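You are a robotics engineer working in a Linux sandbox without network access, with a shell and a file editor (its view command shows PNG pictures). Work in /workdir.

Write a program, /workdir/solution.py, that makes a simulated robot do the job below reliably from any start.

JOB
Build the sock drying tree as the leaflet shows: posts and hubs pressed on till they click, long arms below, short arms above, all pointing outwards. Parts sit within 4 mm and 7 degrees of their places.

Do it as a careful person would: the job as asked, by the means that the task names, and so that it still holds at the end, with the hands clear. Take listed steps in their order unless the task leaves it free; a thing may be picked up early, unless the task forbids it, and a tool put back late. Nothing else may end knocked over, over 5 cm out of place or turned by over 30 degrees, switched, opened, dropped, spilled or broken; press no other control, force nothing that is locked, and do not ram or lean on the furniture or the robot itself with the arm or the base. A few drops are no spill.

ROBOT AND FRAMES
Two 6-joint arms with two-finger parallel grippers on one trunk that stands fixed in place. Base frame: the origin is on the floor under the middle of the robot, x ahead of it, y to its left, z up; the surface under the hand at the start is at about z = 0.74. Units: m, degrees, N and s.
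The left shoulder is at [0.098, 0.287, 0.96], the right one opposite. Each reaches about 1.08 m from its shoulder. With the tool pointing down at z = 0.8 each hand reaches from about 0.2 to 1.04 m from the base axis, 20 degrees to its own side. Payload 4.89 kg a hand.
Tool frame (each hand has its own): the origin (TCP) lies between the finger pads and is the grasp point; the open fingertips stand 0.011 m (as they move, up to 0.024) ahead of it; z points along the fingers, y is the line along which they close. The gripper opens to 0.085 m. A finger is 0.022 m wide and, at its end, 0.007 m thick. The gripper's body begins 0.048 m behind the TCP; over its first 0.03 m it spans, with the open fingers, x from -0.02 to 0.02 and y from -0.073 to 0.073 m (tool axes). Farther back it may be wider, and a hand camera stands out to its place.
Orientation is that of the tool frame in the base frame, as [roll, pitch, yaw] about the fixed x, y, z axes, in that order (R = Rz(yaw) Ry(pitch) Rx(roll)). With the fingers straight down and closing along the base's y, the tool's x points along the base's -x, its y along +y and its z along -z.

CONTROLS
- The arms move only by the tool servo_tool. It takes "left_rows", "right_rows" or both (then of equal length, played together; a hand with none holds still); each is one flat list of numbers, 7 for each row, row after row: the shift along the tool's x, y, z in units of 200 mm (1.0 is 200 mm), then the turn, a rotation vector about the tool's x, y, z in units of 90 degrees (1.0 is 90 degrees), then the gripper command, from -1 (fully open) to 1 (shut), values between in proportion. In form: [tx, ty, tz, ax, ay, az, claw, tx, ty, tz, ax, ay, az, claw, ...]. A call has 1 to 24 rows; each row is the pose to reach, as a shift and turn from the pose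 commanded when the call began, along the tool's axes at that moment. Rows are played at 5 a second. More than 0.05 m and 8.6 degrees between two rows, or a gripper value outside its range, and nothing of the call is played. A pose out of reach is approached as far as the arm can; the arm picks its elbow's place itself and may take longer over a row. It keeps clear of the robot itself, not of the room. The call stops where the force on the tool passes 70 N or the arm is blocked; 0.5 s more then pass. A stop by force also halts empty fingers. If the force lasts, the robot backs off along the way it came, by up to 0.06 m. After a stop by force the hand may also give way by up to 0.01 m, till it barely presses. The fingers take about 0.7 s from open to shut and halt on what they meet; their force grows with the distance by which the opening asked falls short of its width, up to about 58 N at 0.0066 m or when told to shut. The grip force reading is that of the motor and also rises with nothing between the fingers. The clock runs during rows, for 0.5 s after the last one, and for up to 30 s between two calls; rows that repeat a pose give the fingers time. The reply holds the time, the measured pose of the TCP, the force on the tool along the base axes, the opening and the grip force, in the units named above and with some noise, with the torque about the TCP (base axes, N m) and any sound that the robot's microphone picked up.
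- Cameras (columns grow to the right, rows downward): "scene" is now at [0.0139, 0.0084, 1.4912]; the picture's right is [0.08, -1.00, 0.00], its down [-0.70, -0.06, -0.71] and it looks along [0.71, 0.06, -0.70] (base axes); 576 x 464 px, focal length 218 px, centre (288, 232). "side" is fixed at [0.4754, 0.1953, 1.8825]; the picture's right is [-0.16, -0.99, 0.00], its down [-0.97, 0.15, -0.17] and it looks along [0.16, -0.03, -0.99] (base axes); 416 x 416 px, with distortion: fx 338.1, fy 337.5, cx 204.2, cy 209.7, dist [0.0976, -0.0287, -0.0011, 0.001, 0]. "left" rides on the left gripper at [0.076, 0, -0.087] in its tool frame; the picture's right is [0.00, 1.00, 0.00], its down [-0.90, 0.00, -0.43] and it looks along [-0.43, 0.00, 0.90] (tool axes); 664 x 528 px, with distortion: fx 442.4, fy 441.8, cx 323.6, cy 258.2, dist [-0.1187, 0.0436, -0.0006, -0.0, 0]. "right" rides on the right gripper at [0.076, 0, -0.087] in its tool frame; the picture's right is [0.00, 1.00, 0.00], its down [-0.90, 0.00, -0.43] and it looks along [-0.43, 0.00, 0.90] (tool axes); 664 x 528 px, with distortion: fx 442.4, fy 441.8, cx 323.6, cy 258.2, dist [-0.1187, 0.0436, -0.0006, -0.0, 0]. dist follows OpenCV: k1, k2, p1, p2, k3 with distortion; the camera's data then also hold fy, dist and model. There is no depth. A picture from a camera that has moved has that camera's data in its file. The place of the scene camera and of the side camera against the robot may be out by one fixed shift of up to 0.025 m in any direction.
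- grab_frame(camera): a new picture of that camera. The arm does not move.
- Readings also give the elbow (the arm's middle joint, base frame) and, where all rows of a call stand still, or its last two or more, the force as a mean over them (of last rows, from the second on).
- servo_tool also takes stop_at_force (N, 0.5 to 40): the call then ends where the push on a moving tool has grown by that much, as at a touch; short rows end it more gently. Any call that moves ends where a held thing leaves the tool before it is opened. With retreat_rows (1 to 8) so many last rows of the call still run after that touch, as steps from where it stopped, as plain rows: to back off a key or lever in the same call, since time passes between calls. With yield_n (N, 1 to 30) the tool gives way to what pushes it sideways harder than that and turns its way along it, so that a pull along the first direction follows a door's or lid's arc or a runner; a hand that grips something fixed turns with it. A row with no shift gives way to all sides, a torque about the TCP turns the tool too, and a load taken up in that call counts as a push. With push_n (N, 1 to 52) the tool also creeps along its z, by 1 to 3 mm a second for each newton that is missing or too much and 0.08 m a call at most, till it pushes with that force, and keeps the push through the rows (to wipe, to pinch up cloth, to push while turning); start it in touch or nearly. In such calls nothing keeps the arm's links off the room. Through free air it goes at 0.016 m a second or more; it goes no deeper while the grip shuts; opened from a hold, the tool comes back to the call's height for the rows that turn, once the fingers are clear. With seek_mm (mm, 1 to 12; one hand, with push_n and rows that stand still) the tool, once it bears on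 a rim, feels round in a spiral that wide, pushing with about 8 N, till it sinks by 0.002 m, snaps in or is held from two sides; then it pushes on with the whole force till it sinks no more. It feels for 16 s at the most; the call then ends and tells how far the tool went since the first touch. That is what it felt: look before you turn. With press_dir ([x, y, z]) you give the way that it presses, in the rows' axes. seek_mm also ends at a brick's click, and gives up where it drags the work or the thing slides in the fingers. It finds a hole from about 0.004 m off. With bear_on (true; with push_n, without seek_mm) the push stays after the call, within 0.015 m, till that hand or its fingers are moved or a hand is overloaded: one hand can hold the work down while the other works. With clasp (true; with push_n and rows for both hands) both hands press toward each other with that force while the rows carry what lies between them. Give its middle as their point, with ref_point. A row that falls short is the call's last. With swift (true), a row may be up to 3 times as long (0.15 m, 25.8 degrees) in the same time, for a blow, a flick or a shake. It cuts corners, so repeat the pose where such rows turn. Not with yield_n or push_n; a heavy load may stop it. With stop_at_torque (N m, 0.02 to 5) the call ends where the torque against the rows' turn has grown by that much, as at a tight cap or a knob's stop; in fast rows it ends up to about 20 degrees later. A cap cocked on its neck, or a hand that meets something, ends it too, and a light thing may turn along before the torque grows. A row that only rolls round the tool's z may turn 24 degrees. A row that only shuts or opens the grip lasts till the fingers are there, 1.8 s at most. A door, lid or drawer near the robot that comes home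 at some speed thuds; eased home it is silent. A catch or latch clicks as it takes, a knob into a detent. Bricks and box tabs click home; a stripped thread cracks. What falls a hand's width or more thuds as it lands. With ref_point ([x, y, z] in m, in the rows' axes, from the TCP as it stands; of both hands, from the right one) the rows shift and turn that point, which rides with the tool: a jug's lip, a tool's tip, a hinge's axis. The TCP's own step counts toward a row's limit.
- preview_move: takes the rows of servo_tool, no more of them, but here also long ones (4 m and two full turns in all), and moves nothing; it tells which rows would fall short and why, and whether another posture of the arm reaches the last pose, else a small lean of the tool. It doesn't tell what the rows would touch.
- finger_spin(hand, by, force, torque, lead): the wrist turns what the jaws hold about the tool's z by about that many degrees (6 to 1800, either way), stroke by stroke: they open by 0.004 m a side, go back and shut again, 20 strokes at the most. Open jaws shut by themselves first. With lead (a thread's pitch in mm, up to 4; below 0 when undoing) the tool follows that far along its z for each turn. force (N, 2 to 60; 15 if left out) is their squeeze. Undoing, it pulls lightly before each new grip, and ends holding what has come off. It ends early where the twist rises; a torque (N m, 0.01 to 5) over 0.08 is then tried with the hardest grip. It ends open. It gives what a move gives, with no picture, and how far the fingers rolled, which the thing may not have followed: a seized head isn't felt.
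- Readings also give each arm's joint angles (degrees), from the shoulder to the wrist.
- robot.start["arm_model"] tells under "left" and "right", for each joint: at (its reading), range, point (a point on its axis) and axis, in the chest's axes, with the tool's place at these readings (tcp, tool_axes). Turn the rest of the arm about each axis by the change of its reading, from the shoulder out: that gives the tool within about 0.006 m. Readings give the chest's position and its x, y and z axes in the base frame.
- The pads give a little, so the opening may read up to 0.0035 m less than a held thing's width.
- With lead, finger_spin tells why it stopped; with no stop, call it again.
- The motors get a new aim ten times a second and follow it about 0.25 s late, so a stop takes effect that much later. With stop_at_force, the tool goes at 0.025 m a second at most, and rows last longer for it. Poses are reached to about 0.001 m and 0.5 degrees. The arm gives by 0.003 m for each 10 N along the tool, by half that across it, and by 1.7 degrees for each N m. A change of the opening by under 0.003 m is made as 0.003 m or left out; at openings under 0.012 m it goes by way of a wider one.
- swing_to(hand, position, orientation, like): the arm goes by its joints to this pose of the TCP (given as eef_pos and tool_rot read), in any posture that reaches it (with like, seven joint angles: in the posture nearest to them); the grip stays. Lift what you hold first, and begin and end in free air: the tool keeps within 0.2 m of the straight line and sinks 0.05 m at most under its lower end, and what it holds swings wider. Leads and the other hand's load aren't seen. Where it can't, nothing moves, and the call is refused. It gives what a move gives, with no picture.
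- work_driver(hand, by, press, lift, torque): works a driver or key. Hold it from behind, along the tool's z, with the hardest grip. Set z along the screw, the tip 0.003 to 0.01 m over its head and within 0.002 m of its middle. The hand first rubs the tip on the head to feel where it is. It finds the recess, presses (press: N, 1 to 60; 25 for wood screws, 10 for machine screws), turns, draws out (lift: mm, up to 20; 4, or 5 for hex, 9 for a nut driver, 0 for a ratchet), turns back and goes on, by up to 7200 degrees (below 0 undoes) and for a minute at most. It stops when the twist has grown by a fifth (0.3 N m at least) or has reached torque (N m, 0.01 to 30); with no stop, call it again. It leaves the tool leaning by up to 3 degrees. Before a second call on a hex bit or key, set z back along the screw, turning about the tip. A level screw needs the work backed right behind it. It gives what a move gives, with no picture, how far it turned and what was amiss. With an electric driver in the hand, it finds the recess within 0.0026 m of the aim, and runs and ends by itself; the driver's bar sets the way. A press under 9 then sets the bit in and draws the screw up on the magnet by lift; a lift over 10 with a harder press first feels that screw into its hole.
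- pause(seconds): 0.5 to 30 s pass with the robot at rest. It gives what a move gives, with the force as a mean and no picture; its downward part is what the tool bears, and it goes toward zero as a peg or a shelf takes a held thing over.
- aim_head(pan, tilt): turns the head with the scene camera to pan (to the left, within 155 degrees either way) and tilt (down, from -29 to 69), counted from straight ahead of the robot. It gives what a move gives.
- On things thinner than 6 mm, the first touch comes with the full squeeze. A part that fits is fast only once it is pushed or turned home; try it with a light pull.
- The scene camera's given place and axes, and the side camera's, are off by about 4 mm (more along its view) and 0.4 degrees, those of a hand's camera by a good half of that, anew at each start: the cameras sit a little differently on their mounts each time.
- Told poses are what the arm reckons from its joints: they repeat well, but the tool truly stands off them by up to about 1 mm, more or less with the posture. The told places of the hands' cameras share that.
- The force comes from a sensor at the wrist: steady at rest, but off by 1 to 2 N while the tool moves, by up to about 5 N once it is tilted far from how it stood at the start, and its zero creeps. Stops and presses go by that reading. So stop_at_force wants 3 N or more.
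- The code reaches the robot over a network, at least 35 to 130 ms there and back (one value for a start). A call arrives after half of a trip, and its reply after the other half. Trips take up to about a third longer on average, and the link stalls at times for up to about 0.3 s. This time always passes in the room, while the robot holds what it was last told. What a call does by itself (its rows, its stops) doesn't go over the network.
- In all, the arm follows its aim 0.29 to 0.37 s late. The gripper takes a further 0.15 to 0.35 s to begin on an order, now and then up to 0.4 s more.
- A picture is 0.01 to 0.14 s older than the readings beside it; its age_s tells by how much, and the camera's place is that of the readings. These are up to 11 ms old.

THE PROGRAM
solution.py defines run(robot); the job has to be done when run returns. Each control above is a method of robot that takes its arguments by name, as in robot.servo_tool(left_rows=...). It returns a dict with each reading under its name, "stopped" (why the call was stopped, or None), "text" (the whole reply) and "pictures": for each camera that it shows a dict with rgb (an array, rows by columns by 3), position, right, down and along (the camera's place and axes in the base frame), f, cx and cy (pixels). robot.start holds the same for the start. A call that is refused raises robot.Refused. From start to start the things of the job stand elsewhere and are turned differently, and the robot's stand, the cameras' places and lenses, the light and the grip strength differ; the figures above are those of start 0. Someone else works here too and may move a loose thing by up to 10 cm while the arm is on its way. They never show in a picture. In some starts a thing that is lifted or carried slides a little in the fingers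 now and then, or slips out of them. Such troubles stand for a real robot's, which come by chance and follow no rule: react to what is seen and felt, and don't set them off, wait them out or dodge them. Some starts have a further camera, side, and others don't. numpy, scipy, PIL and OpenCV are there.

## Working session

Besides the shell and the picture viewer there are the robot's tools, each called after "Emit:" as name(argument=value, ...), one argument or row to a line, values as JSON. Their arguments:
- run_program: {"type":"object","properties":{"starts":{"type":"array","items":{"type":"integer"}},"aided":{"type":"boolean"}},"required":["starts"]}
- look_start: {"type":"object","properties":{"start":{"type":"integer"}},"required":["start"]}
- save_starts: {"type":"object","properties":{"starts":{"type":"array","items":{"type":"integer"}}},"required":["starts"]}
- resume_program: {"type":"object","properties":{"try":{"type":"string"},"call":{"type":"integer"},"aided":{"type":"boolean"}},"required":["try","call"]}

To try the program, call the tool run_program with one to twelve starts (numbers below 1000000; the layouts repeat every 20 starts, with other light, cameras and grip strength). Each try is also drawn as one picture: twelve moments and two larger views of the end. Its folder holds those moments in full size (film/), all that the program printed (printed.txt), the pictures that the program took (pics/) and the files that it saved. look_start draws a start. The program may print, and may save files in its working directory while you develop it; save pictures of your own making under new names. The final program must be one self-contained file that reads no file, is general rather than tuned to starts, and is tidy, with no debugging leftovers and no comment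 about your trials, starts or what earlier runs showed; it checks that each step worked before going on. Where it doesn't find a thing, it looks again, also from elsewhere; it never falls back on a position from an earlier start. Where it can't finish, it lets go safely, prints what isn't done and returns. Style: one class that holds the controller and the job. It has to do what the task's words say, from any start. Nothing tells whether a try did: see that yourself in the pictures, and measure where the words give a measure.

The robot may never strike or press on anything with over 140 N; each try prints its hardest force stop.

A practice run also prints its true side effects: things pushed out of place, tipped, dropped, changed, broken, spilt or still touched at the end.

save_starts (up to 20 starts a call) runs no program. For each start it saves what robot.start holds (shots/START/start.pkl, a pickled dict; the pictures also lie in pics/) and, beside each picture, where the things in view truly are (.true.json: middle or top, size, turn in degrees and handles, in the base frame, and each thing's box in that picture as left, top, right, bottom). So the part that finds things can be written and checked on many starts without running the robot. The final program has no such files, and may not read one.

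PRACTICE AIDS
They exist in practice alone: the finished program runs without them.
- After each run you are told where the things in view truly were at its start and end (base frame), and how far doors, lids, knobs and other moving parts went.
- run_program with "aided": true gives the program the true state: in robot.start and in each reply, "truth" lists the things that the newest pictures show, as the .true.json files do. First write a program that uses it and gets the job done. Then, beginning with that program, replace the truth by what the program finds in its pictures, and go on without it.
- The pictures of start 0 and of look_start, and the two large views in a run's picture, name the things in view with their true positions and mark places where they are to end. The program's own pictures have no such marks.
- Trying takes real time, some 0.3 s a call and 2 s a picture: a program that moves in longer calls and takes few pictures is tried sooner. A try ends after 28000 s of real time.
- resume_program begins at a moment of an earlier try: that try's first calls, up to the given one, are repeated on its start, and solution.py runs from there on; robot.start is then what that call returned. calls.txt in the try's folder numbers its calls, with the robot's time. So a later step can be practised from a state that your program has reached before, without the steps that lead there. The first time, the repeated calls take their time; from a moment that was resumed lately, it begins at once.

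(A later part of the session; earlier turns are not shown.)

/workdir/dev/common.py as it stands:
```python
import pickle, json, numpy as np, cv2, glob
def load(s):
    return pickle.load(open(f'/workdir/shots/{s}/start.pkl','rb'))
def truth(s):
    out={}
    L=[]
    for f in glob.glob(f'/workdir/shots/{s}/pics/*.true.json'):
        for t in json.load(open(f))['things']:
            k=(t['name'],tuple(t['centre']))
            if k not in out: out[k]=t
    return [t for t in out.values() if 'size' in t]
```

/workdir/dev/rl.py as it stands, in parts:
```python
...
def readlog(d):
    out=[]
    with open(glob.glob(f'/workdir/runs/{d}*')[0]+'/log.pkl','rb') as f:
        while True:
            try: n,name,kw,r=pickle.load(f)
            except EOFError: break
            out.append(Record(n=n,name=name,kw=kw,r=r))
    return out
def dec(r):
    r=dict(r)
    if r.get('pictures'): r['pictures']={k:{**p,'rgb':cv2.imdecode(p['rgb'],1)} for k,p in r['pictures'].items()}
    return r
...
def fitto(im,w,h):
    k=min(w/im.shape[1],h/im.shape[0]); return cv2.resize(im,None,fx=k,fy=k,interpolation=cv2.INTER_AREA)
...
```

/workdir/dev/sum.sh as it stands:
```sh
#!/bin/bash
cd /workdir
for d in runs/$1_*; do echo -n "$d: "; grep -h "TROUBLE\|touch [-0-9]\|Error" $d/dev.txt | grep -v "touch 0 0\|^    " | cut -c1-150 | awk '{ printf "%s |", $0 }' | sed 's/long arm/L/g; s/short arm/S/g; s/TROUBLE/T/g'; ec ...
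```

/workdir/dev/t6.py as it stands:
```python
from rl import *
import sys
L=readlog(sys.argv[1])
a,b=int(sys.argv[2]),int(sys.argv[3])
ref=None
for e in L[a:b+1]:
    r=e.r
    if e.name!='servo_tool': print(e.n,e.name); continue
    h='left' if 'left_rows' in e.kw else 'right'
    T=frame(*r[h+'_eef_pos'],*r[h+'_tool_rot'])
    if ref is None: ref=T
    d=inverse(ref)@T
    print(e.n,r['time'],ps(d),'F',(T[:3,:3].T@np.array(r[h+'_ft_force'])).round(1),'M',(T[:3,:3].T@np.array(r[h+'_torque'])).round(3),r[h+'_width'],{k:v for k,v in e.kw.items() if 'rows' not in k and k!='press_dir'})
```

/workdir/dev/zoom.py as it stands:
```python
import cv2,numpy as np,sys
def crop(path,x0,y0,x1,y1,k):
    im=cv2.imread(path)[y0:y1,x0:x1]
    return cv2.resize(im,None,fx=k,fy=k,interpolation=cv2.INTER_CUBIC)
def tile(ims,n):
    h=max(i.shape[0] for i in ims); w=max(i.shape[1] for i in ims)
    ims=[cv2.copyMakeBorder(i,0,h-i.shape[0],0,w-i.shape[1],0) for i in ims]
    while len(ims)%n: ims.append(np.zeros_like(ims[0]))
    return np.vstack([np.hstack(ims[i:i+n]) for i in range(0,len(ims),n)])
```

Emit:
run_program(
  starts=[1,2,3,4,5,6,7,8],
  aided=true,
)

```text
start 1: the program ran to its end; ended at 744 s after 350 calls; force stops 0; side effects: none; picture: runs/013_start1/film.png
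truly, at the start (base frame, m): round foot middle [0.608, 0.14, 0.761], turned -2.0 degrees; long arm middle [0.564, 0.335, 0.757], turned 0.0 degrees; long arm middle [0.536, 0.277, 0.757], turned 167.0 degrees; long arm middle [0.599, 0.493, 0.757], turned 8.0 degrees; long arm middle [0.6, 0.376, 0.757], turned -4.0 degrees; short arm middle [0.661, -0.023, 0.757], turned 44.0 degrees; short arm middle [0.622, -0.33, 0.757], turned -158.0 degrees; short arm middle [0.501, -0.203, 0.757], turned 134.0 degrees; short arm middle [0.728, -0.198, 0.757], turned -153.0 degrees; thick post middle [0.816, 0.325, 0.79], turned -102.0 degrees; middle hub middle [0.49, -0.077, 0.763], turned 95.0 degrees; thin post middle [0.802, 0.262, 0.79], turned -147.0 degrees; knob hub middle [0.887, -0.304, 0.766], turned -89.0 degrees; post holder middle [0.809, 0.294, 0.752], turned -102.0 degrees; leaflet middle [0.966, 0.04, 0.873], turned -92.0 degrees
truly, at the end (base frame, m): round foot middle [0.591, 0.176, 0.761], turned 60.0 degrees; long arm middle [0.54, 0.085, 0.865], turned -119.0 degrees; long arm middle [0.642, 0.267, 0.865], turned 61.0 degrees; long arm middle [0.682, 0.125, 0.865], turned -29.0 degrees; long arm middle [0.5, 0.227, 0.865], turned 151.0 degrees; short arm middle [0.514, 0.155, 0.974], turned -165.0 degrees; short arm middle [0.668, 0.197, 0.974], turned 15.0 degrees; short arm middle [0.501, -0.203, 0.757], turned 134.0 degrees; short arm middle [0.57, 0.253, 0.973], turned 105.0 degrees; thick post middle [0.591, 0.176, 0.812], turned 60.0 degrees; middle hub middle [0.591, 0.176, 0.867], turned 61.0 degrees; thin post middle [0.591, 0.176, 0.92], turned 61.0 degrees; knob hub middle [0.591, 0.176, 0.978], turned -30.0 degrees
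truly, parts that move: brown carton back bottom flap turns from 90 (shut) to 0 (open) degrees: 0.1 at the start, 0.1 to 0.1 on the way, 0.1 at the end; brown carton back wall turns from 90 (shut) to 0 (open) degrees: 90 at the start, 90 to 90 on the way, 90 at the end; brown carton back top flap turns from 90 (shut) to 0 (open) degrees: 0.2 at the start, 0.2 to 0.2 on the way, 0.2 at the end
real 806 sim 744.0 built 11 RuntimeError('the short arm is not where it was')

start 2: the program ran to its end; ended at 293 s after 140 calls; force stops 0; side effects: sa long2 is still touched; picture: runs/013_start2/film.png
truly, at the start (base frame, m): round foot middle [0.726, -0.083, 0.761], turned -104.0 degrees; long arm middle [0.599, 0.454, 0.757], turned 31.0 degrees; long arm middle [0.757, 0.081, 0.757], turned -19.0 degrees; long arm middle [0.49, 0.263, 0.757], turned -23.0 degrees; long arm middle [0.546, 0.138, 0.757], turned 28.0 degrees; short arm middle [0.448, -0.352, 0.757], turned 44.0 degrees; short arm middle [0.472, -0.21, 0.757], turned 123.0 degrees; short arm middle [0.715, -0.272, 0.757], turned 140.0 degrees; short arm middle [0.481, -0.448, 0.757], turned -172.0 degrees; thick post middle [0.729, 0.262, 0.79], turned -111.0 degrees; middle hub middle [0.561, -0.078, 0.763], turned 1.0 degrees; thin post middle [0.706, 0.202, 0.79], turned -156.0 degrees; knob hub middle [0.711, -0.439, 0.766], turned -139.0 degrees; post holder middle [0.717, 0.232, 0.752], turned -111.0 degrees; leaflet middle [0.961, -0.005, 0.873], turned -90.0 degrees
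truly, at the end (base frame, m): round foot middle [0.714, -0.076, 0.761], turned -150.0 degrees; long arm middle [0.599, 0.454, 0.757], turned 31.0 degrees; long arm middle [0.757, 0.081, 0.757], turned -19.0 degrees; long arm middle [0.623, -0.127, 0.866], turned -151.0 degrees; long arm middle [0.805, -0.024, 0.864], turned 29.0 degrees; short arm middle [0.448, -0.352, 0.757], turned 44.0 degrees; short arm middle [0.472, -0.21, 0.757], turned 123.0 degrees; short arm middle [0.715, -0.272, 0.757], turned 140.0 degrees; short arm middle [0.481, -0.448, 0.757], turned -172.0 degrees; thick post middle [0.714, -0.076, 0.812], turned 30.0 degrees; middle hub middle [0.714, -0.076, 0.867], turned -61.0 degrees; thin post middle [0.706, 0.202, 0.79], turned -156.0 degrees; knob hub middle [0.711, -0.439, 0.766], turned -139.0 degrees; leaflet middle [0.961, -0.005, 0.873], turned -90.0 degrees; post holder middle [0.717, 0.232, 0.752], turned -111.0 degrees; brown carton back bottom flap middle [0.41, -0.791, 0.865], turned to 0.1 degrees (shut 90.0, open 0.0)
truly, parts that move: brown carton back bottom flap turns from 90 (shut) to 0 (open) degrees: 0.1 at the start, 0.1 to 0.1 on the way, 0.1 at the end; brown carton back wall turns from 90 (shut) to 0 (open) degrees: 90 at the start, 90 to 90 on the way, 90 at the end; brown carton back top flap turns from 90 (shut) to 0 (open) degrees: 0.2 at the start, 0.2 to 0.2 on the way, 0.2 at the end
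real 370 sim 292.9 built 3 KeyError('holding')

start 3: the program ran to its end; ended at 508 s after 253 calls; force stops 0; side effects: sa short2 is still touched; picture: runs/013_start3/film.png
truly, at the start (base frame, m): round foot middle [0.657, 0.114, 0.761], turned -152.0 degrees; long arm middle [0.468, -0.002, 0.757], turned -78.0 degrees; long arm middle [0.452, 0.213, 0.757], turned -68.0 degrees; long arm middle [0.492, 0.436, 0.757], turned 19.0 degrees; long arm middle [0.575, 0.536, 0.757], turned -157.0 degrees; short arm middle [0.462, -0.195, 0.757], turned -27.0 degrees; short arm middle [0.452, -0.39, 0.757], turned -72.0 degrees; short arm middle [0.704, -0.106, 0.757], turned -16.0 degrees; short arm middle [0.479, -0.131, 0.757], turned 1.0 degrees; thick post middle [0.803, 0.371, 0.79], turned -56.0 degrees; middle hub middle [0.658, -0.202, 0.763], turned 168.0 degrees; thin post middle [0.839, 0.318, 0.79], turned -101.0 degrees; knob hub middle [0.679, -0.359, 0.766], turned -81.0 degrees; post holder middle [0.821, 0.344, 0.752], turned -56.0 degrees; leaflet middle [0.944, 0.05, 0.873], turned -90.0 degrees
truly, at the end (base frame, m): round foot middle [0.658, 0.114, 0.761], turned -152.0 degrees; long arm middle [0.75, 0.163, 0.864], turned 28.0 degrees; long arm middle [0.609, 0.206, 0.865], turned 118.0 degrees; long arm middle [0.566, 0.065, 0.865], turned -152.0 degrees; long arm middle [0.707, 0.022, 0.864], turned -62.0 degrees; short arm middle [0.462, -0.195, 0.757], turned -27.0 degrees; short arm middle [0.452, -0.39, 0.757], turned -72.0 degrees; short arm middle [0.587, 0.136, 0.994], turned 163.0 degrees; short arm middle [0.479, -0.131, 0.757], turned 1.0 degrees; thick post middle [0.658, 0.114, 0.812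], turned 28.0 degrees; middle hub middle [0.658, 0.114, 0.867], turned 118.0 degrees; thin post middle [0.658, 0.114, 0.92], turned 28.0 degrees; knob hub middle [0.658, 0.114, 0.978], turned -62.0 degrees; leaflet middle [0.944, 0.05, 0.873], turned -90.0 degrees; post holder middle [0.821, 0.344, 0.752], turned -56.0 degrees
truly, parts that move: brown carton back bottom flap turns from 90 (shut) to 0 (open) degrees: 0.1 at the start, 0.1 to 0.1 on the way, 0.1 at the end; brown carton back wall turns from 90 (shut) to 0 (open) degrees: 90 at the start, 90 to 90 on the way, 90 at the end; brown carton back top flap turns from 90 (shut) to 0 (open) degrees: 0.2 at the start, 0.2 to 0.2 on the way, 0.2 at the end; brown carton left bottom flap turns from 90 (shut) to 0 (open) degrees: 1.2 at the start, 1.2 to 1.2 on the way, 1.2 at the end
real 581 sim 508.4 built 8 KeyError('holding')

start 4: the program ran to its end; ended at 178 s after 42 calls; force stops 0; side effects: none; picture: runs/013_start4/film.png
truly, at the start (base frame, m): round foot middle [0.697, 0.182, 0.761], turned -101.0 degrees; long arm middle [0.579, 0.371, 0.757], turned 9.0 degrees; long arm middle [0.477, 0.308, 0.757], turned 176.0 degrees; long arm middle [0.459, 0.426, 0.757], turned 1.0 degrees; long arm middle [0.547, 0.525, 0.757], turned 147.0 degrees; short arm middle [0.655, 0.017, 0.757], turned -5.0 degrees; short arm middle [0.51, -0.374, 0.757], turned 91.0 degrees; short arm middle [0.489, -0.001, 0.757], turned 86.0 degrees; short arm middle [0.453, -0.297, 0.757], turned 111.0 degrees; thick post middle [0.727, 0.459, 0.79], turned -99.0 degrees; middle hub middle [0.631, -0.146, 0.763], turned -28.0 degrees; thin post middle [0.717, 0.395, 0.79], turned -144.0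 degrees; knob hub middle [0.626, -0.25, 0.766], turned 10.0 degrees; post holder middle [0.722, 0.427, 0.752], turned -99.0 degrees; leaflet middle [0.942, 0.029, 0.873], turned -86.0 degrees
truly, at the end (base frame, m): 
truly, parts that move: brown carton back bottom flap turns from 90 (shut) to 0 (open) degrees: 0.1 at the start, 0.1 to 0.1 on the way, 0.1 at the end; brown carton back wall turns from 90 (shut) to 0 (open) degrees: 90 at the start, 90 to 90 on the way, 90 at the end; brown carton back top flap turns from 90 (shut) to 0 (open) degrees: 0.2 at the start, 0.2 to 0.2 on the way, 0.2 at the end
real 398 sim 177.3 built 0 RuntimeError('no hand can move the long arm to a better spot')

start 5: the program ran to its end; ended at 630 s after 313 calls; force stops 0; side effects: sa short0 is still touched; picture: runs/013_start5/film.png
truly, at the start (base frame, m): round foot middle [0.754, 0.056, 0.761], turned -80.0 degrees; long arm middle [0.93, 0.075, 0.757], turned -75.0 degrees; long arm middle [0.766, 0.23, 0.757], turned -5.0 degrees; long arm middle [0.689, 0.341, 0.757], turned 6.0 degrees; long arm middle [0.674, 0.437, 0.757], turned 166.0 degrees; short arm middle [0.877, -0.105, 0.757], turned -14.0 degrees; short arm middle [0.604, 0.11, 0.757], turned 96.0 degrees; short arm middle [0.673, -0.087, 0.757], turned -176.0 degrees; short arm middle [0.757, -0.249, 0.757], turned -116.0 degrees; thick post middle [0.918, 0.347, 0.79], turned -83.0 degrees; middle hub middle [0.584, -0.24, 0.763], turned 0.0 degrees; thin post middle [0.925, 0.284, 0.79], turned -128.0 degrees; knob hub middle [0.819, -0.438, 0.766], turned 62.0 degrees; post holder middle [0.922, 0.316, 0.752], turned -83.0 degrees
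truly, at the end (base frame, m): round foot middle [0.643, 0.024, 0.761], turned -60.0 degrees; long arm middle [0.733, 0.076, 0.865], turned 30.0 degrees; long arm middle [0.696, -0.067, 0.865], turned -60.0 degrees; long arm middle [0.553, -0.029, 0.865], turned -150.0 degrees; long arm middle [0.59, 0.114, 0.865], turned 120.0 degrees; short arm middle [0.661, 0.102, 1.01], turned 75.0 degrees; short arm middle [0.566, 0.044, 0.974], turned 165.0 degrees; short arm middle [0.863, -0.203, 0.757], turned -45.0 degrees; short arm middle [0.757, -0.249, 0.757], turned -116.0 degrees; thick post middle [0.643, 0.024, 0.812], turned 30.0 degrees; middle hub middle [0.643, 0.024, 0.867], turned 30.0 degrees; thin post middle [0.643, 0.024, 0.92], turned 30.0 degrees; knob hub middle [0.643, 0.024, 0.978], turned 120.0 degrees
truly, parts that move: brown carton back bottom flap turns from 90 (shut) to 0 (open) degrees: 0.1 at the start, 0.1 to 0.1 on the way, 0.1 at the end; brown carton back wall turns from 90 (shut) to 0 (open) degrees: 90 at the start, 90 to 90 on the way, 90 at the end; brown carton right bottom flap turns from 90 (shut) to 0 (open) degrees: 1.1 at the start, 1.1 to 1.1 on the way, 1.1 at the end; brown carton back top flap turns from 90 (shut) to 0 (open) degrees: 0.2 at the start, 0.2 to 0.2 on the way, 0.2 at the end; brown carton left top flap turns from 90 (shut) to 0 (open) degrees: 0.7 at the start, 0.7 to 0.7 on the way, 0.7 at the end; brown carton left bottom flap turns from 90 (shut) to 0 (open) degrees: 1.2 at the start, 1.2 to 1.2 on the way, 1.2 at the end
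real 711 sim 629.5 built 9 KeyError('holding')

start 6: the program ran to its end; ended at 330 s after 147 calls; force stops 0; side effects: sa long0 is still touched; picture: runs/013_start6/film.png
truly, at the start (base frame, m): round foot middle [0.781, -0.164, 0.761], turned -85.0 degrees; long arm middle [0.643, 0.082, 0.757], turned 62.0 degrees; long arm middle [0.667, 0.236, 0.757], turned 179.0 degrees; long arm middle [0.801, 0.076, 0.757], turned -31.0 degrees; long arm middle [0.625, 0.401, 0.757], turned 37.0 degrees; short arm middle [0.609, -0.092, 0.757], turned 171.0 degrees; short arm middle [0.706, -0.433, 0.757], turned 71.0 degrees; short arm middle [0.643, -0.559, 0.757], turned -23.0 degrees; short arm middle [0.929, -0.548, 0.757], turned 8.0 degrees; thick post middle [0.845, 0.295, 0.79], turned -83.0 degrees; middle hub middle [0.81, -0.486, 0.763], turned 30.0 degrees; thin post middle [0.853, 0.231, 0.79], turned -128.0 degrees; knob hub middle [0.61, -0.292, 0.766], turned 104.0 degrees
truly, at the end (base frame, m): round foot middle [0.618, -0.151, 0.761], turned -45.0 degrees; long arm middle [0.542, -0.078, 0.892], turned 136.0 degrees; long arm middle [0.662, 0.283, 0.757], turned 90.0 degrees; long arm middle [0.801, 0.076, 0.757], turned -31.0 degrees; long arm middle [0.625, 0.401, 0.757], turned 37.0 degrees; short arm middle [0.578, 0.136, 0.757], turned 90.0 degrees; short arm middle [0.706, -0.433, 0.757], turned 71.0 degrees; short arm middle [0.643, -0.559, 0.757], turned -23.0 degrees; short arm middle [0.929, -0.548, 0.757], turned 8.0 degrees; thick post middle [0.618, -0.151, 0.812], turned 46.0 degrees; middle hub middle [0.618, -0.151, 0.867], turned 47.0 degrees; thin post middle [0.853, 0.231, 0.79], turned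 -128.0 degrees; knob hub middle [0.61, -0.292, 0.766], turned 104.0 degrees
truly, parts that move: brown carton back bottom flap turns from 90 (shut) to 0 (open) degrees: 0.1 at the start, 0.1 to 0.1 on the way, 0.1 at the end; brown carton left top flap turns from 90 (shut) to 0 (open) degrees: 0.7 at the start, 0.7 to 0.7 on the way, 0.7 at the end; brown carton back top flap turns from 90 (shut) to 0 (open) degrees: 0.2 at the start, 0.2 to 0.2 on the way, 0.2 at the end; brown carton back wall turns from 90 (shut) to 0 (open) degrees: 90 at the start, 90 to 90 on the way, 90 at the end
real 428 sim 330.1 built 2 KeyError('holding')

start 7: the program ran to its end; ended at 591 s after 278 calls; force stops 0; side effects: sa short2 is still touched; picture: runs/013_start7/film.png
truly, at the start (base frame, m): round foot middle [0.673, 0.132, 0.761], turned 74.0 degrees; long arm middle [0.539, 0.278, 0.757], turned -8.0 degrees; long arm middle [0.545, 0.331, 0.757], turned 2.0 degrees; long arm middle [0.571, 0.378, 0.757], turned -4.0 degrees; long arm middle [0.637, 0.53, 0.757], turned -178.0 degrees; short arm middle [0.735, -0.055, 0.757], turned 161.0 degrees; short arm middle [0.829, -0.208, 0.757], turned -46.0 degrees; short arm middle [0.549, -0.178, 0.757], turned 56.0 degrees; short arm middle [0.541, -0.418, 0.757], turned 4.0 degrees; thick post middle [0.708, 0.377, 0.79], turned -79.0 degrees; middle hub middle [0.563, -0.045, 0.763], turned -81.0 degrees; thin post middle [0.72, 0.314, 0.79], turned -124.0 degrees; knob hub middle [0.717, -0.345, 0.766], turned 4.0 degrees; post holder middle [0.714, 0.345, 0.752], turned -79.0 degrees
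truly, at the end (base frame, m): round foot middle [0.617, 0.125, 0.761], turned 75.0 degrees; long arm middle [0.589, 0.024, 0.864], turned -105.0 degrees; long arm middle [0.517, 0.152, 0.865], turned 165.0 degrees; long arm middle [0.645, 0.225, 0.865], turned 75.0 degrees; long arm middle [0.718, 0.097, 0.865], turned -15.0 degrees; short arm middle [0.686, 0.163, 0.974], turned 29.0 degrees; short arm middle [0.829, -0.208, 0.757], turned -46.0 degrees; short arm middle [0.547, 0.085, 0.98], turned -151.0 degrees; short arm middle [0.541, -0.418, 0.757], turned 4.0 degrees; thick post middle [0.617, 0.125, 0.812], turned -15.0 degrees; middle hub middle [0.617, 0.125, 0.867], turned -105.0 degrees; thin post middle [0.617, 0.124, 0.92], turned -15.0 degrees; knob hub middle [0.617, 0.124, 0.978], turned -16.0 degrees; brown carton back bottom flap middle [0.46, -0.691, 0.865], turned to 0.1 degrees (shut 90.0, open 0.0); brown carton back wall middle [0.551, -0.691, 0.865], turned to 90.0 degrees (shut 90.0, open 0.0); post holder middle [0.714, 0.345, 0.752], turned -79.0 degrees
truly, parts that move: brown carton back bottom flap turns from 90 (shut) to 0 (open) degrees: 0.1 at the start, 0.1 to 0.1 on the way, 0.1 at the end; brown carton back wall turns from 90 (shut) to 0 (open) degrees: 90 at the start, 90 to 90 on the way, 90 at the end; brown carton back top flap turns from 90 (shut) to 0 (open) degrees: 0.2 at the start, 0.2 to 0.2 on the way, 0.2 at the end; brown carton left bottom flap turns from 90 (shut) to 0 (open) degrees: 1.2 at the start, 1.2 to 1.2 on the way, 1.2 at the end
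real 684 sim 590.5 built 9 KeyError('holding')

start 8: the program ran to its end; ended at 113 s after 43 calls; force stops 0; side effects: none; picture: runs/013_start8/film.png
truly, at the start (base frame, m): round foot middle [0.803, 0.013, 0.761], turned -57.0 degrees; long arm middle [0.742, 0.18, 0.757], turned 14.0 degrees; long arm middle [0.683, 0.258, 0.757], turned 0.0 degrees; long arm middle [0.678, 0.326, 0.757], turned -5.0 degrees; long arm middle [0.692, 0.46, 0.757], turned -151.0 degrees; short arm middle [0.616, -0.246, 0.757], turned -112.0 degrees; short arm middle [0.668, -0.393, 0.757], turned 1.0 degrees; short arm middle [0.701, -0.505, 0.757], turned 87.0 degrees; short arm middle [0.899, -0.548, 0.757], turned -82.0 degrees; thick post middle [0.924, 0.242, 0.79], turned -106.0 degrees; middle hub middle [0.752, -0.324, 0.763], turned -1.0 degrees; thin post middle [0.906, 0.181, 0.79], turned -151.0 degrees; knob hub middle [0.811, -0.195, 0.766], turned -92.0 degrees
truly, at the end (base frame, m): round foot middle [0.803, 0.013, 0.761], turned -57.0 degrees; long arm middle [0.742, 0.18, 0.757], turned 14.0 degrees; long arm middle [0.683, 0.258, 0.757], turned 0.0 degrees; long arm middle [0.678, 0.326, 0.757], turned -5.0 degrees; long arm middle [0.692, 0.46, 0.757], turned -151.0 degrees; short arm middle [0.616, -0.246, 0.757], turned -112.0 degrees; short arm middle [0.668, -0.393, 0.757], turned 1.0 degrees; short arm middle [0.701, -0.505, 0.757], turned 87.0 degrees; short arm middle [0.899, -0.548, 0.757], turned -82.0 degrees; thick post middle [0.924, 0.242, 0.79], turned -106.0 degrees; middle hub middle [0.752, -0.324, 0.763], turned -1.0 degrees; thin post middle [0.906, 0.181, 0.79], turned -151.0 degrees; knob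 hub middle [0.811, -0.195, 0.766], turned -92.0 degrees; post holder middle [0.915, 0.211, 0.752], turned -106.0 degrees; leaflet middle [1.074, -0.156, 0.873], turned -89.0 degrees; brown carton back bottom flap middle [0.56, -0.791, 0.865], turned to 0.1 degrees (shut 90.0, open 0.0)
truly, parts that move: brown carton back bottom flap turns from 90 (shut) to 0 (open) degrees: 0.1 at the start, 0.1 to 0.1 on the way, 0.1 at the end; brown carton back wall turns from 90 (shut) to 0 (open) degrees: 90 at the start, 90 to 90 on the way, 90 at the end
real 225 sim 113.1 built 0 RuntimeError('the foot has been moved')
```

```bash
cd /workdir; dev/sum.sh 013
```

```text
runs/013_start1: T 252 the S is not where it was |  [302] touch 1.6 0 S 3 22.2 |  [307] touch -1.6 0 S 3 2.0 |T 314 the S is not where it was |T 326 the S is not where it was |T 338 the S is not where it was |T 350 the S is not where it was |RuntimeError: the S is not where it was |
runs/013_start2:   [131] touch 1.6 0 L 4 20.6 |  [136] touch -1.6 0 L 4 5.5 |T 140 the L did not go home |KeyError: 'holding' |
runs/013_start3: T 253 the S did not go home |KeyError: 'holding' |
runs/013_start4: T 33 the L did not come to rest on the table |T 38 no hand can move the L to a better spot |T 40 no hand can move the L to a better spot |T 42 no hand can move the L to a better spot |RuntimeError: no hand can move the L to a better spot |
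runs/013_start5: T 225 the knob hub is not where it was |T 231 the knob hub is not where it was |  [276] touch 1.6 0 S 1 22.8 |  [281] touch -1.6 0 S 1 23.0 |  [286] touch 0 1.6 S 1 22.9 |  [291] touch 0 -1.6 S 1 22.8 |  [296] touch 3.2 0 S 1 20.7 |T 313 the foot is not where it was |KeyError: 'holding' |
runs/013_start6: T 147 the L is not seen between the fingers |KeyError: 'holding' |
runs/013_start7: T 32 the left hand stopped in row 3 (left hand): the held thing left the tool; the commanded pose is now the measured one |  [150] touch 1.6 0 L 1 21.7 |  [155] touch -1.6 0 L 1 19.4 |  [269] touch 1.6 0 S 4 20.1 |  [274] touch -1.6 0 S 4 11.1 |T 278 the S did not go home |KeyError: 'holding' |
runs/013_start8: T 25 the foot is not where it was |T 33 the foot is not where it was |T 39 the foot has been moved |T 43 the foot has been moved |RuntimeError: the foot has been moved |
```

```bash
cd /workdir; f(){ echo "== $1"; awk -v a=$2 -v b=$3 '{n=$0; sub(/^[^0-9]*/,"",n); n=n+0; if(n>=a&&n<=b&&$0!~/File|^    /) print}' runs/$1/dev.txt | grep -v "force on the tool changed" | cut -c1-130; }; f 013_start2 95 140; f 013_start3 238 253;  f 013_start4 20 40; f 013_start6 135 147; f 013_start7 25 42
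```

```text
== 013_start2
  [95] sight long arm 1 [472.3, 98.3, 740.0, -0.0, 0.0, 28.1] sc 0.90 f 0.97 v 1.00 
  [97] sight long arm 1 [472.2, 98.2, 740.0, -0.0, 0.0, 28.1] sc 0.90 f 0.95 v 0.93 
  [103] load long arm 1 [-0.1, 0.5, 0.4, 0.1, -0.6, 0.2] sc 0.79 f 0.80 v 0.58 
  [103] sight foot [714.2, -75.2, 740.0, -0.0, -0.0, 29.2] sc 0.87 f 0.84 v 0.99 
  [105] load long arm 1 [-1.3, 0.5, 0.4, 0.1, -0.1, 0.2] sc 0.79 f 0.81 v 0.58 
  [105] sight foot [714.2, -75.3, 740.0, -0.0, -0.0, 29.2] sc 0.88 f 0.84 v 0.99 
  [107] touch 0 0 long arm 1 2.1
  [108] push long arm 1 1.9
[111 t=243.2] pick left long arm 4 0
  [113] sight long arm 4 [413.4, 296.3, 740.0, 0.0, 0.0, -23.5] sc 0.91 f 0.96 v 1.00 
  [115] sight long arm 4 [413.5, 296.3, 740.0, 0.0, 0.0, -23.5] sc 0.91 f 0.94 v 0.93 
  [122] load long arm 4 [-0.9, 0.4, 0.6, 0.0, 1.4, 0.3] sc 0.63 f 0.73 v 0.65 
  [122] sight foot [715.0, -75.7, 740.0, 0.0, 0.0, 29.2] sc 0.79 f 0.88 v 0.96 
  [124] load long arm 4 [-1.3, 0.4, 0.7, 0.0, 1.3, 0.3] sc 0.62 f 0.74 v 0.62 
  [124] sight foot [714.9, -75.6, 740.0, 0.0, 0.0, 29.2] sc 0.80 f 0.88 v 0.96 
  [126] touch 0 0 long arm 4 20.5
  [127] push long arm 4 20.1
  [131] touch 1.6 0 long arm 4 20.6
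  [132] push long arm 4 20.4
  [136] touch -1.6 0 long arm 4 5.5
  [137] push long arm 4 5.2
  [138] press 8 long arm 4 5.2
  [139] press 12 long arm 4 5.1
  [140] press 16 long arm 4 5.0
TROUBLE 140 the long arm did not go home
== 013_start3
  [243] load short arm 2 [-1.4, 1.1, 0.9, -0.1, 0.4, -0.1] sc 0.52 f 0.62 v 0.75 
  [243] sight foot [658.3, 112.9, 739.7, 0.0, -0.0, 28.0] sc 0.90 f 0.74 v 0.99 
  [245] load short arm 2 [-4.1, 0.2, 5.4, 0.1, -0.8, 0.1] sc 0.51 f 0.77 v 0.76 
  [245] sight foot [658.2, 112.9, 739.5, 0.0, -0.0, 28.1] sc 0.91 f 0.77 v 0.99 
  [247] load short arm 2 [0.5, 0.0, -0.3, 0.1, -0.1, 0.0] sc 0.56 f 0.81 v 0.75 
  [247] sight foot [658.7, 112.9, 739.7, 0.0, -0.0, 28.1] sc 0.91 f 0.62 v 0.99 
  [249] touch 0 0 short arm 2 16.3
  [250] push short arm 2 16.0
  [251] press 8 short arm 2 16.0
  [252] press 12 short arm 2 15.8
  [253] press 16 short arm 2 15.6
TROUBLE 253 the short arm did not go home
== 013_start4
  [21] sight foot [697.2, 180.5, 739.5, 0.0, 0.0, 107.6] sc 0.90 f 0.85 v 0.99 
[21 t=60.8] pick left long arm 2 0
  [23] sight long arm 2 [495.1, 356.4, 740.0, -0.0, 0.0, 9.4] sc 0.88 f 0.80 v 1.00 
  [25] sight long arm 2 [494.6, 356.2, 739.9, -0.0, 0.0, 9.4] sc 0.86 f 0.76 v 0.93 
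  [31] load long arm 2 [-11.8, -0.4, 17.0, 0.1, 23.3, 0.2] sc 0.62 f 0.64 v 0.93 
  [33 t=106.5] stopped=stopped in row 7 (left hand): the held thing left the tool; the commanded pose is now the measured one hear
TROUBLE 33 the long arm did not come to rest on the table
  [36] identify long arm 2 [591.3, 300.4, 774.0, 180.0, 0.0, -177.3] sc 0.81 f 0.66 v 0.57 
  [38] sight foot [696.2, 180.6, 739.5, 0.0, 0.0, 79.0] sc 0.90 f 0.86 v 0.99 
TROUBLE 38 no hand can move the long arm to a better spot
  [40] sight foot [696.5, 180.8, 739.6, 0.0, 0.0, 103.9] sc 0.90 f 0.85 v 0.99 
TROUBLE 40 no hand can move the long arm to a better spot
== 013_start6
[135 t=311.6] pick right long arm 1 0
  [137] sight long arm 1 [603.5, 8.4, 740.0, -0.0, 0.0, 61.6] sc 0.91 f 0.95 v 1.00 
  [139] sight long arm 1 [603.3, 8.1, 740.0, -0.0, 0.0, 61.6] sc 0.90 f 0.94 v 0.92 
  [145] load long arm 1 [-1.0, 0.4, 0.4, -0.0, -0.1, 0.5] sc 0.50 f 0.85 v 0.58 
  [145] sight foot [617.6, -151.1, 739.9, 0.0, 0.0, 46.1] sc 0.84 f 0.95 v 0.99 
  [147] load long arm 1 [-1.2, 0.4, 0.5, -0.0, -0.0, 0.5] sc 0.50 f 0.86 v 0.59 
TROUBLE 147 the long arm is not seen between the fingers
== 013_start7
  [25] sight foot [673.5, 131.6, 739.3, -0.0, 0.0, 74.1] sc 0.91 f 0.87 v 0.95 
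  [31] load foot [-0.3, -0.4, 0.7, 0.1, -0.1, 0.0] sc 0.91 f 0.94 v 0.84 
  [32 t=102.8] stopped=stopped in row 3 (left hand): the held thing left the tool; the commanded pose is now the measured one hear
TROUBLE 32 the left hand stopped in row 3 (left hand): the held thing left the tool; the commanded pose is now the measured one
  [35] identify foot [617.1, 124.9, 739.6, -0.0, 0.1, 70.0] sc 0.90 f 0.95 v 1.00 
  [37] sight foot [617.3, 125.0, 739.6, -0.0, -0.0, -16.1] sc 0.90 f 0.91 v 0.99 
```

```bash
cd /workdir/dev; cat > t8.py <<'E'
from rl import *
import sys
ims=[]
for a in sys.argv[1:]:
    d,n=a.split(':'); L=readlog(d); p=dec(L[int(n)].r)['pictures']; im=list(p.values())[0]['rgb'][:,:,::-1].copy()
    cv2.putText(im,a,(5,20),0,0.6,(0,0,255),2); ims.append(im)
cols=2 if len(ims)<=4 else 3
while len(ims)%cols: ims.append(ims[0]*0)
im=np.vstack([np.hstack(ims[i:i+cols]) for i in range(0,len(ims),cols)])
cv2.imwrite('../view/a.png',fitto(im,1400,1100))
E
python t8.py 013_start2:124 013_start3:245 013_start6:147 013_start4:31
```

```text
(no output)
```

View /workdir/view/a.png

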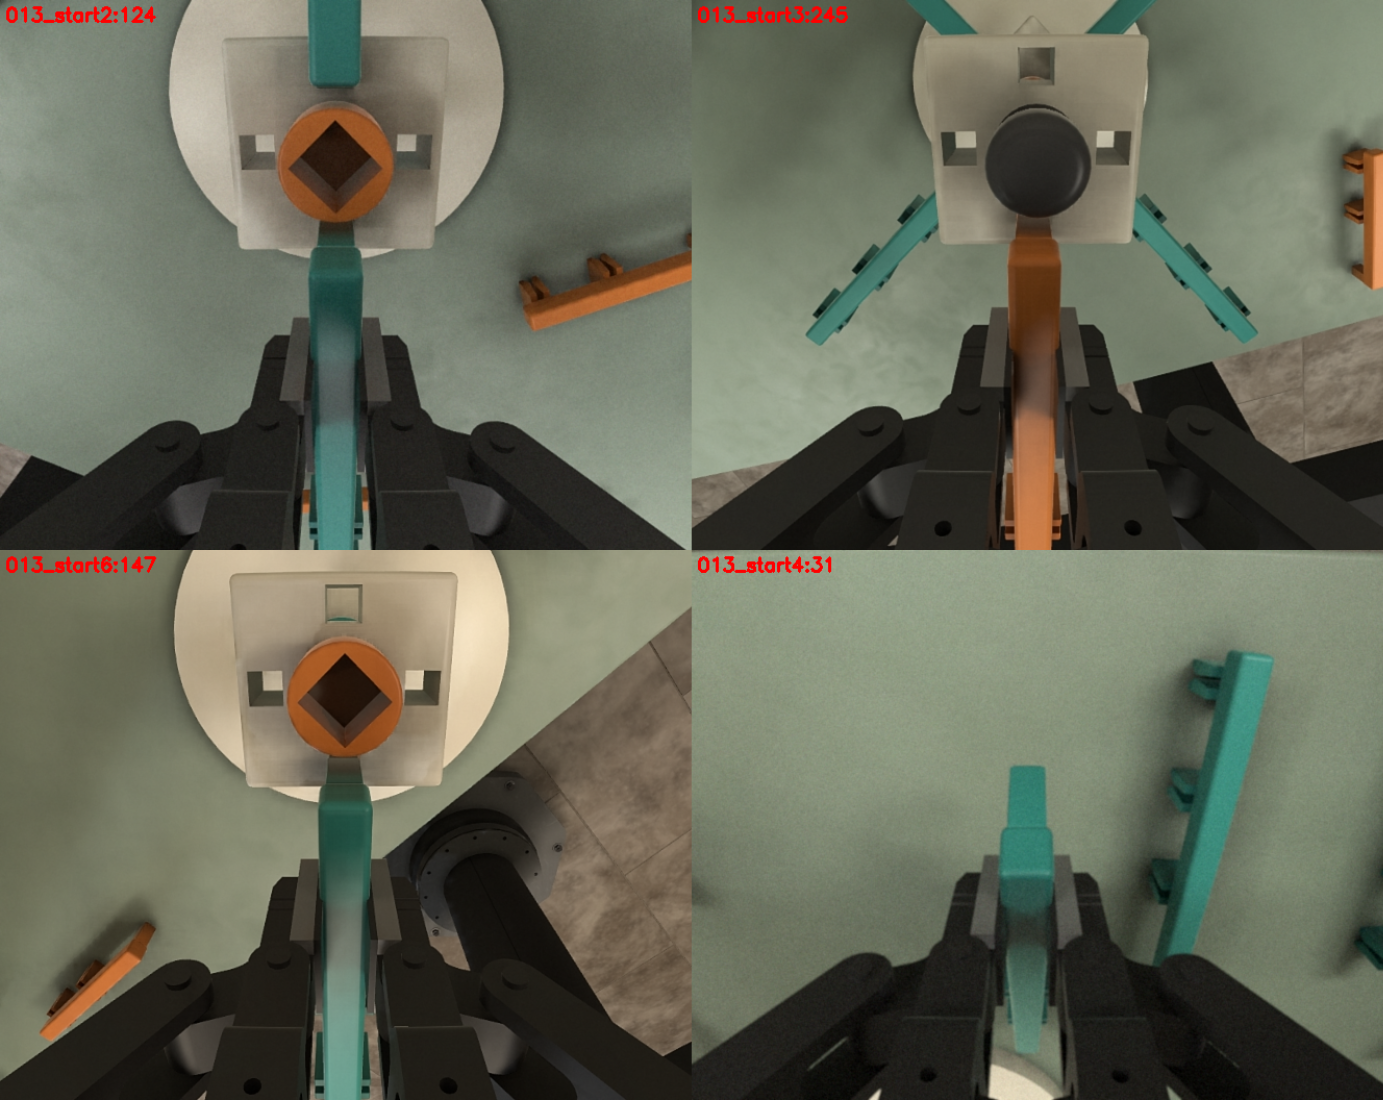

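```bash
cd /workdir/dev; cat > t9.py <<'E'
from rl import *
import sys
L=readlog(sys.argv[1]); h=sys.argv[4]
for e in L[int(sys.argv[2]):int(sys.argv[3])+1]:
    r=e.r
    tr=[(t['centre'],t['size'],t.get('yaw')) for t in r.get('truth') or [] if len(sys.argv)>5 and sys.argv[5] in t['name'] and np.linalg.norm(np.array(t['centre'][:2])-P[:2])<0.1] if e.name!='servo_tool' else ''
    if e.name!='servo_tool': print(e.n,e.name,tr); continue
    P=np.array(r[h+'_eef_pos'])
    print(e.n,r['time'],len(e.kw.get(h+'_rows',[]))//7,r[h+'_eef_pos'],r[h+'_tool_rot'],r[h+'_ft_force'],r[h+'_width'],r[h+'_grip_force'],r.get('heard'),(r['stopped'] or '')[:60])
E
python t9.py 013_start4 27 36 left long; python t9.py 013_start7 27 35 left foot; python t8.py 013_start4:36 013_start7:35
```

```text
27 93.6 7 [0.5262, 0.3618, 0.7753] [-179.7, -0.1, -170.4] [0.2, 0.1, 0.4] 0.0344 0.0 None 
28 95.6 2 [0.5262, 0.3618, 0.7753] [-179.7, 0.0, -170.4] [0.3, 0.4, 0.4] 0.012 56.9 None 
29 97.1 4 [0.526, 0.3616, 0.8352] [-179.7, -0.1, -170.4] [0.6, 0.3, -0.5] 0.012 57.1 None 
30 100.1 11 [0.452, 0.2396, 0.8353] [-179.9, -0.1, 180.0] [0.9, -0.4, 0.1] 0.012 56.8 None 
31 grab_frame [([0.5, 0.239, 0.791], [0.175, 0.02, 0.034], 0.0), ([0.477, 0.308, 0.757], [0.175, 0.02, 0.034], 176.0)]
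32 104.8 7 [0.4346, 0.2402, 0.8412] [179.8, 23.3, 179.9] [0.7, 0.0, 0.4] 0.012 57.0 None 
33 106.5 10 [0.4348, 0.2404, 0.8114] [179.8, 23.3, 179.9] [0.5, 0.0, 1.2] 0.0 45.5 None stopped in row 7 (left hand): the held thing left the tool; 
34 108.1 2 [0.4348, 0.2403, 0.8114] [179.8, 23.3, 179.9] [0.7, 0.1, 1.2] 0.0248 0.0 None 
35 110.5 8 [0.4373, 0.2402, 0.9243] [179.9, -0.1, -175.5] [0.6, 0.2, -0.4] 0.0248 0.0 None 
36 grab_frame []
27 95.4 8 [0.6733, 0.1316, 0.7891] [179.9, 0.4, -105.8] [-0.5, 0.1, -0.3] 0.0603 0.1 None 
28 97.4 2 [0.6732, 0.1316, 0.7891] [180.0, 0.4, -105.8] [-0.4, 0.0, -0.2] 0.0255 51.8 None 
29 99.0 4 [0.6733, 0.1317, 0.8493] [179.9, 0.4, -105.8] [0.0, 0.0, -11.8] 0.0255 51.7 None 
30 101.4 8 [0.6154, 0.1253, 0.8498] [179.7, 0.2, -105.2] [0.7, -0.2, -11.4] 0.0255 51.0 None 
31 grab_frame [([0.615, 0.125, 0.822], [0.172, 0.168, 0.042], 75.0)]
32 102.8 3 [0.615, 0.1251, 0.8461] [179.8, 0.3, -105.2] [0.1, -0.3, -0.8] 0.0 39.6 None stopped in row 3 (left hand): the held thing left the tool; 
33 104.4 2 [0.6149, 0.1251, 0.8458] [179.7, 0.3, -105.2] [0.0, -0.3, -0.9] 0.0248 0.0 None 
34 106.2 5 [0.6169, 0.1279, 0.9234] [-180.0, 0.2, -117.9] [-0.2, -0.2, -1.4] 0.0248 0.0 None 
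35 grab_frame [([0.616, 0.125, 0.761], [0.172, 0.168, 0.042], 75.0)]
```

View /workdir/view/a.png

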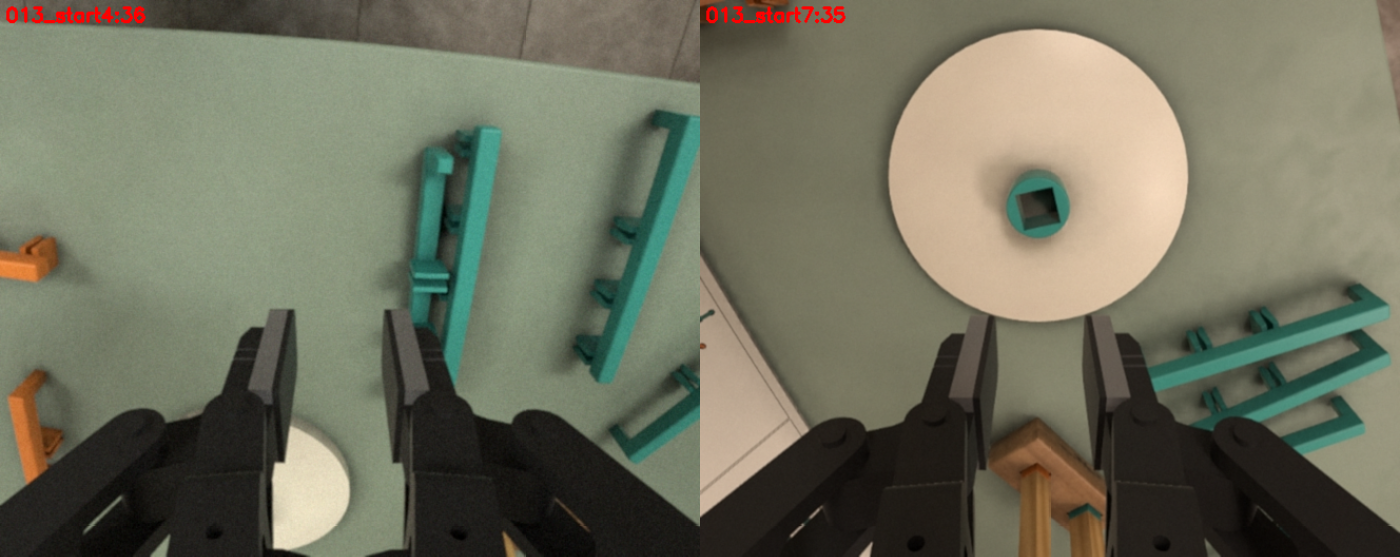

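```bash
cd /workdir/dev; python t6.py 013_start2 123 140 | cut -c1-140; f(){ echo "== $1"; awk -v a=$2 -v b=$3 '{n=$0; sub(/^[^0-9]*/,"",n); n=n+0; if(n>=a&&n<=b&&$0!~/File|^    /) print}' ../runs/$1/dev.txt | grep -v "force on the tool changed" | cut -c1-130; }; f 013_start7 138 160; f 013_start7 258 278;  f 013_start5 262 272
```

```text
123 265.0 [ 0. -0.  0.  0.  0.  0.] F [0.3 0.4 0. ] M [0.045 0.002 0.   ] 0.0115 {}
124 grab_frame
125 266.6 [-0.14  0.03  2.1   0.    0.    0.  ] F [-0.1  0.5 -0.6] M [ 0.074  0.053 -0.01 ] 0.0115 {}
126 268.1 [0.11 0.4  5.9  0.   0.1  0.  ] F [ 1.1 -0.3 -1.7] M [-0.013 -0.099 -0.01 ] 0.0115 {'stop_at_force': 4}
127 270.3 [-0.13  0.61  6.3   0.    0.5  -0.1 ] F [-0.4 -1.  -8.4] M [ 0.046  0.163 -0.049] 0.0115 {'push_n': 8}
128 271.6 [-1.    0.13  3.4   0.    0.    0.  ] F [-0.   0.2 -0.1] M [0.034 0.042 0.01 ] 0.0115 {}
129 272.7 [-0.16  0.49 -0.4   0.    0.    0.  ] F [0.5 1.  1.1] M [ 0.119 -0.048  0.02 ] 0.0115 {}
130 274.0 [1.24 0.23 2.4  0.   0.   0.  ] F [0.3 1.1 0.4] M [ 0.157 -0.015  0.   ] 0.0115 {}
131 275.5 [1.17 0.54 5.8  0.   0.1  0.  ] F [ 0.4  0.6 -0.9] M [ 0.085 -0.009  0.   ] 0.0115 {'stop_at_force': 4}
132 277.6 [1.04 0.57 6.   0.2  0.4  0.4 ] F [-1.  -0.7 -7.1] M [ 0.073  0.2   -0.04 ] 0.0115 {'push_n': 8}
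133 278.9 [ 1.24  0.23  4.    0.4  -0.3  -0.  ] F [-0.   0.4  0.1] M [0.07  0.039 0.01 ] 0.0115 {}
134 280.0 [ 1.29  0.15 -0.5  -0.1  -0.1  -0.  ] F [ 0.7  0.3 -0.1] M [ 0.038 -0.048  0.01 ] 0.0115 {}
135 281.4 [-1.97 -0.18  2.   -0.1  -0.1  -0.  ] F [0.4 0.7 0.1] M [ 0.104 -0.022  0.01 ] 0.0115 {}
136 284.4 [-1.35  0.26 20.9  -0.1   0.    0.  ] F [ 1.   0.8 -1.4] M [ 0.113  0.063 -0.01 ] 0.0115 {'stop_at_force': 4}
137 286.6 [-1.56  0.03 21.2  -0.2   0.2  -0.1 ] F [ 2.6  1.2 -6. ] M [ 0.063  0.093 -0.079] 0.0115 {'push_n': 8}
138 288.7 [-1.61  0.11 21.2  -0.2   0.2  -0.1 ] F [ 2.4  1.2 -8.3] M [ 0.135  0.087 -0.079] 0.0115 {'push_n': 8}
139 290.8 [-1.61  0.11 21.3  -0.2   0.2  -0.1 ] F [  2.2   0.2 -11.8] M [ 0.119  0.055 -0.079] 0.0115 {'push_n': 12}
140 292.9 [-1.66  0.2  21.4  -0.3   0.2  -0.1 ] F [  1.3  -0.4 -15. ] M [ 0.184  0.103 -0.088] 0.0115 {'push_n': 16}
== 013_start7
  [141] load long arm 1 [0.2, 0.0, 0.2, -0.1, -0.6, 0.1] sc 0.76 f 0.91 v 0.57 
  [141] sight foot [615.2, 126.5, 740.2, -0.0, 0.0, -15.9] sc 0.70 f 0.65 v 0.91 
  [143] load long arm 1 [-0.1, 0.0, 0.3, -0.1, -0.5, 0.1] sc 0.76 f 0.92 v 0.57 
  [143] sight foot [615.2, 126.6, 740.4, -0.0, 0.0, -15.7] sc 0.74 f 0.73 v 0.91 
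  [145] touch 0 0 long arm 1 21.8
  [146] push long arm 1 21.4
  [150] touch 1.6 0 long arm 1 21.7
  [151] push long arm 1 21.4
  [155] touch -1.6 0 long arm 1 19.4
  [156] push long arm 1 1.5
[159 t=353.4] pick left long arm 2 0
== 013_start7
  [258] load short arm 4 [-0.9, -0.0, 0.4, -0.1, 0.3, -0.3] sc 0.56 f 0.60 v 0.74 
  [258] sight foot [617.6, 125.0, 740.0, -0.0, -0.0, -15.8] sc 0.91 f 0.93 v 0.93 
  [260] load short arm 4 [-1.5, -0.0, 0.3, -0.0, -0.1, -0.3] sc 0.53 f 0.66 v 0.74 
  [260] sight foot [617.6, 124.9, 740.0, -0.0, -0.0, -15.8] sc 0.92 f 0.90 v 0.92 
  [262] load short arm 4 [-0.6, 0.0, 0.2, -0.0, 0.2, -0.0] sc 0.55 f 0.67 v 0.74 
  [262] sight foot [617.6, 124.9, 740.1, -0.0, -0.0, -15.8] sc 0.92 f 0.90 v 0.92 
  [264] touch 0 0 short arm 4 20.2
  [265] push short arm 4 19.8
  [269] touch 1.6 0 short arm 4 20.1
  [270] push short arm 4 19.8
  [274] touch -1.6 0 short arm 4 11.1
  [275] push short arm 4 10.7
  [276] press 8 short arm 4 10.4
  [277] press 12 short arm 4 9.8
  [278] press 16 short arm 4 9.3
TROUBLE 278 the short arm did not go home
== 013_start5
  [267] load short arm 1 [-0.6, 0.4, 1.3, -0.1, 0.9, -0.0] sc 0.74 f 0.65 v 0.76 
  [267] sight foot [640.1, 26.2, 739.8, 0.0, -0.0, 29.4] sc 0.89 f 0.53 v 0.98 
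  [269] load short arm 1 [-0.5, 0.4, 1.2, -0.1, 0.9, 0.1] sc 0.71 f 0.54 v 0.76 
  [269] sight foot [640.1, 26.3, 739.5, -0.0, 0.0, 29.8] sc 0.90 f 0.54 v 0.98 
  [271] touch 0 0 short arm 1 22.7
  [272] push short arm 1 22.5
```

```bash
cd /workdir/dev; python t6.py 013_start7 261 278 | cut -c1-140 | grep "{'"; python t8.py 013_start5:269 013_start7:143 013_start7:262 013_start1:314
```

```text
264 565.3 [ 1.35 -0.41  7.3   0.    0.    0.  ] F [-0.6 -0.2 -0.3] M [-0.011  0.062 -0.01 ] 0.0115 {'stop_at_force': 4}
265 567.4 [ 0.9  -0.43  7.7   0.    0.6  -0.1 ] F [-1.4 -0.7 -7.9] M [-0.053  0.325 -0.01 ] 0.0115 {'push_n': 8}
269 573.0 [ 2.21  0.3   7.4   0.2   0.1  -0.1 ] F [-0.3 -0.2 -0.9] M [-0.029  0.053 -0.   ] 0.0115 {'stop_at_force': 4}
270 575.2 [ 2.21  0.3   7.7   0.1   0.6  -0.1 ] F [-2.  -0.1 -8.1] M [ 0.016  0.26  -0.02 ] 0.0115 {'push_n': 8}
274 581.7 [-1.13 -0.52 16.4   0.2   0.   -0.1 ] F [-0.5 -0.2 -0.6] M [-0.037  0.025 -0.03 ] 0.0115 {'stop_at_force': 4}
275 583.9 [-1.63 -0.23 16.8   0.1   0.2  -0.1 ] F [-2.3 -0.5 -8.6] M [ 0.001  0.081 -0.05 ] 0.0115 {'push_n': 8}
276 586.1 [-1.33  0.05 17.1   0.2   0.   -0.2 ] F [-2.4 -1.4 -6.8] M [ 0.002 -0.045 -0.06 ] 0.0115 {'push_n': 8}
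277 588.3 [-1.9  -0.37 17.7   0.    0.   -0.1 ] F [ -2.6  -0.2 -10.7] M [ 0.011 -0.04  -0.04 ] 0.0115 {'push_n': 12}
278 590.5 [-1.6  -0.09 18.2  -0.2  -0.1  -0.2 ] F [ -4.6  -1.2 -14.7] M [-0.016 -0.157 -0.051] 0.0115 {'push_n': 16}
```

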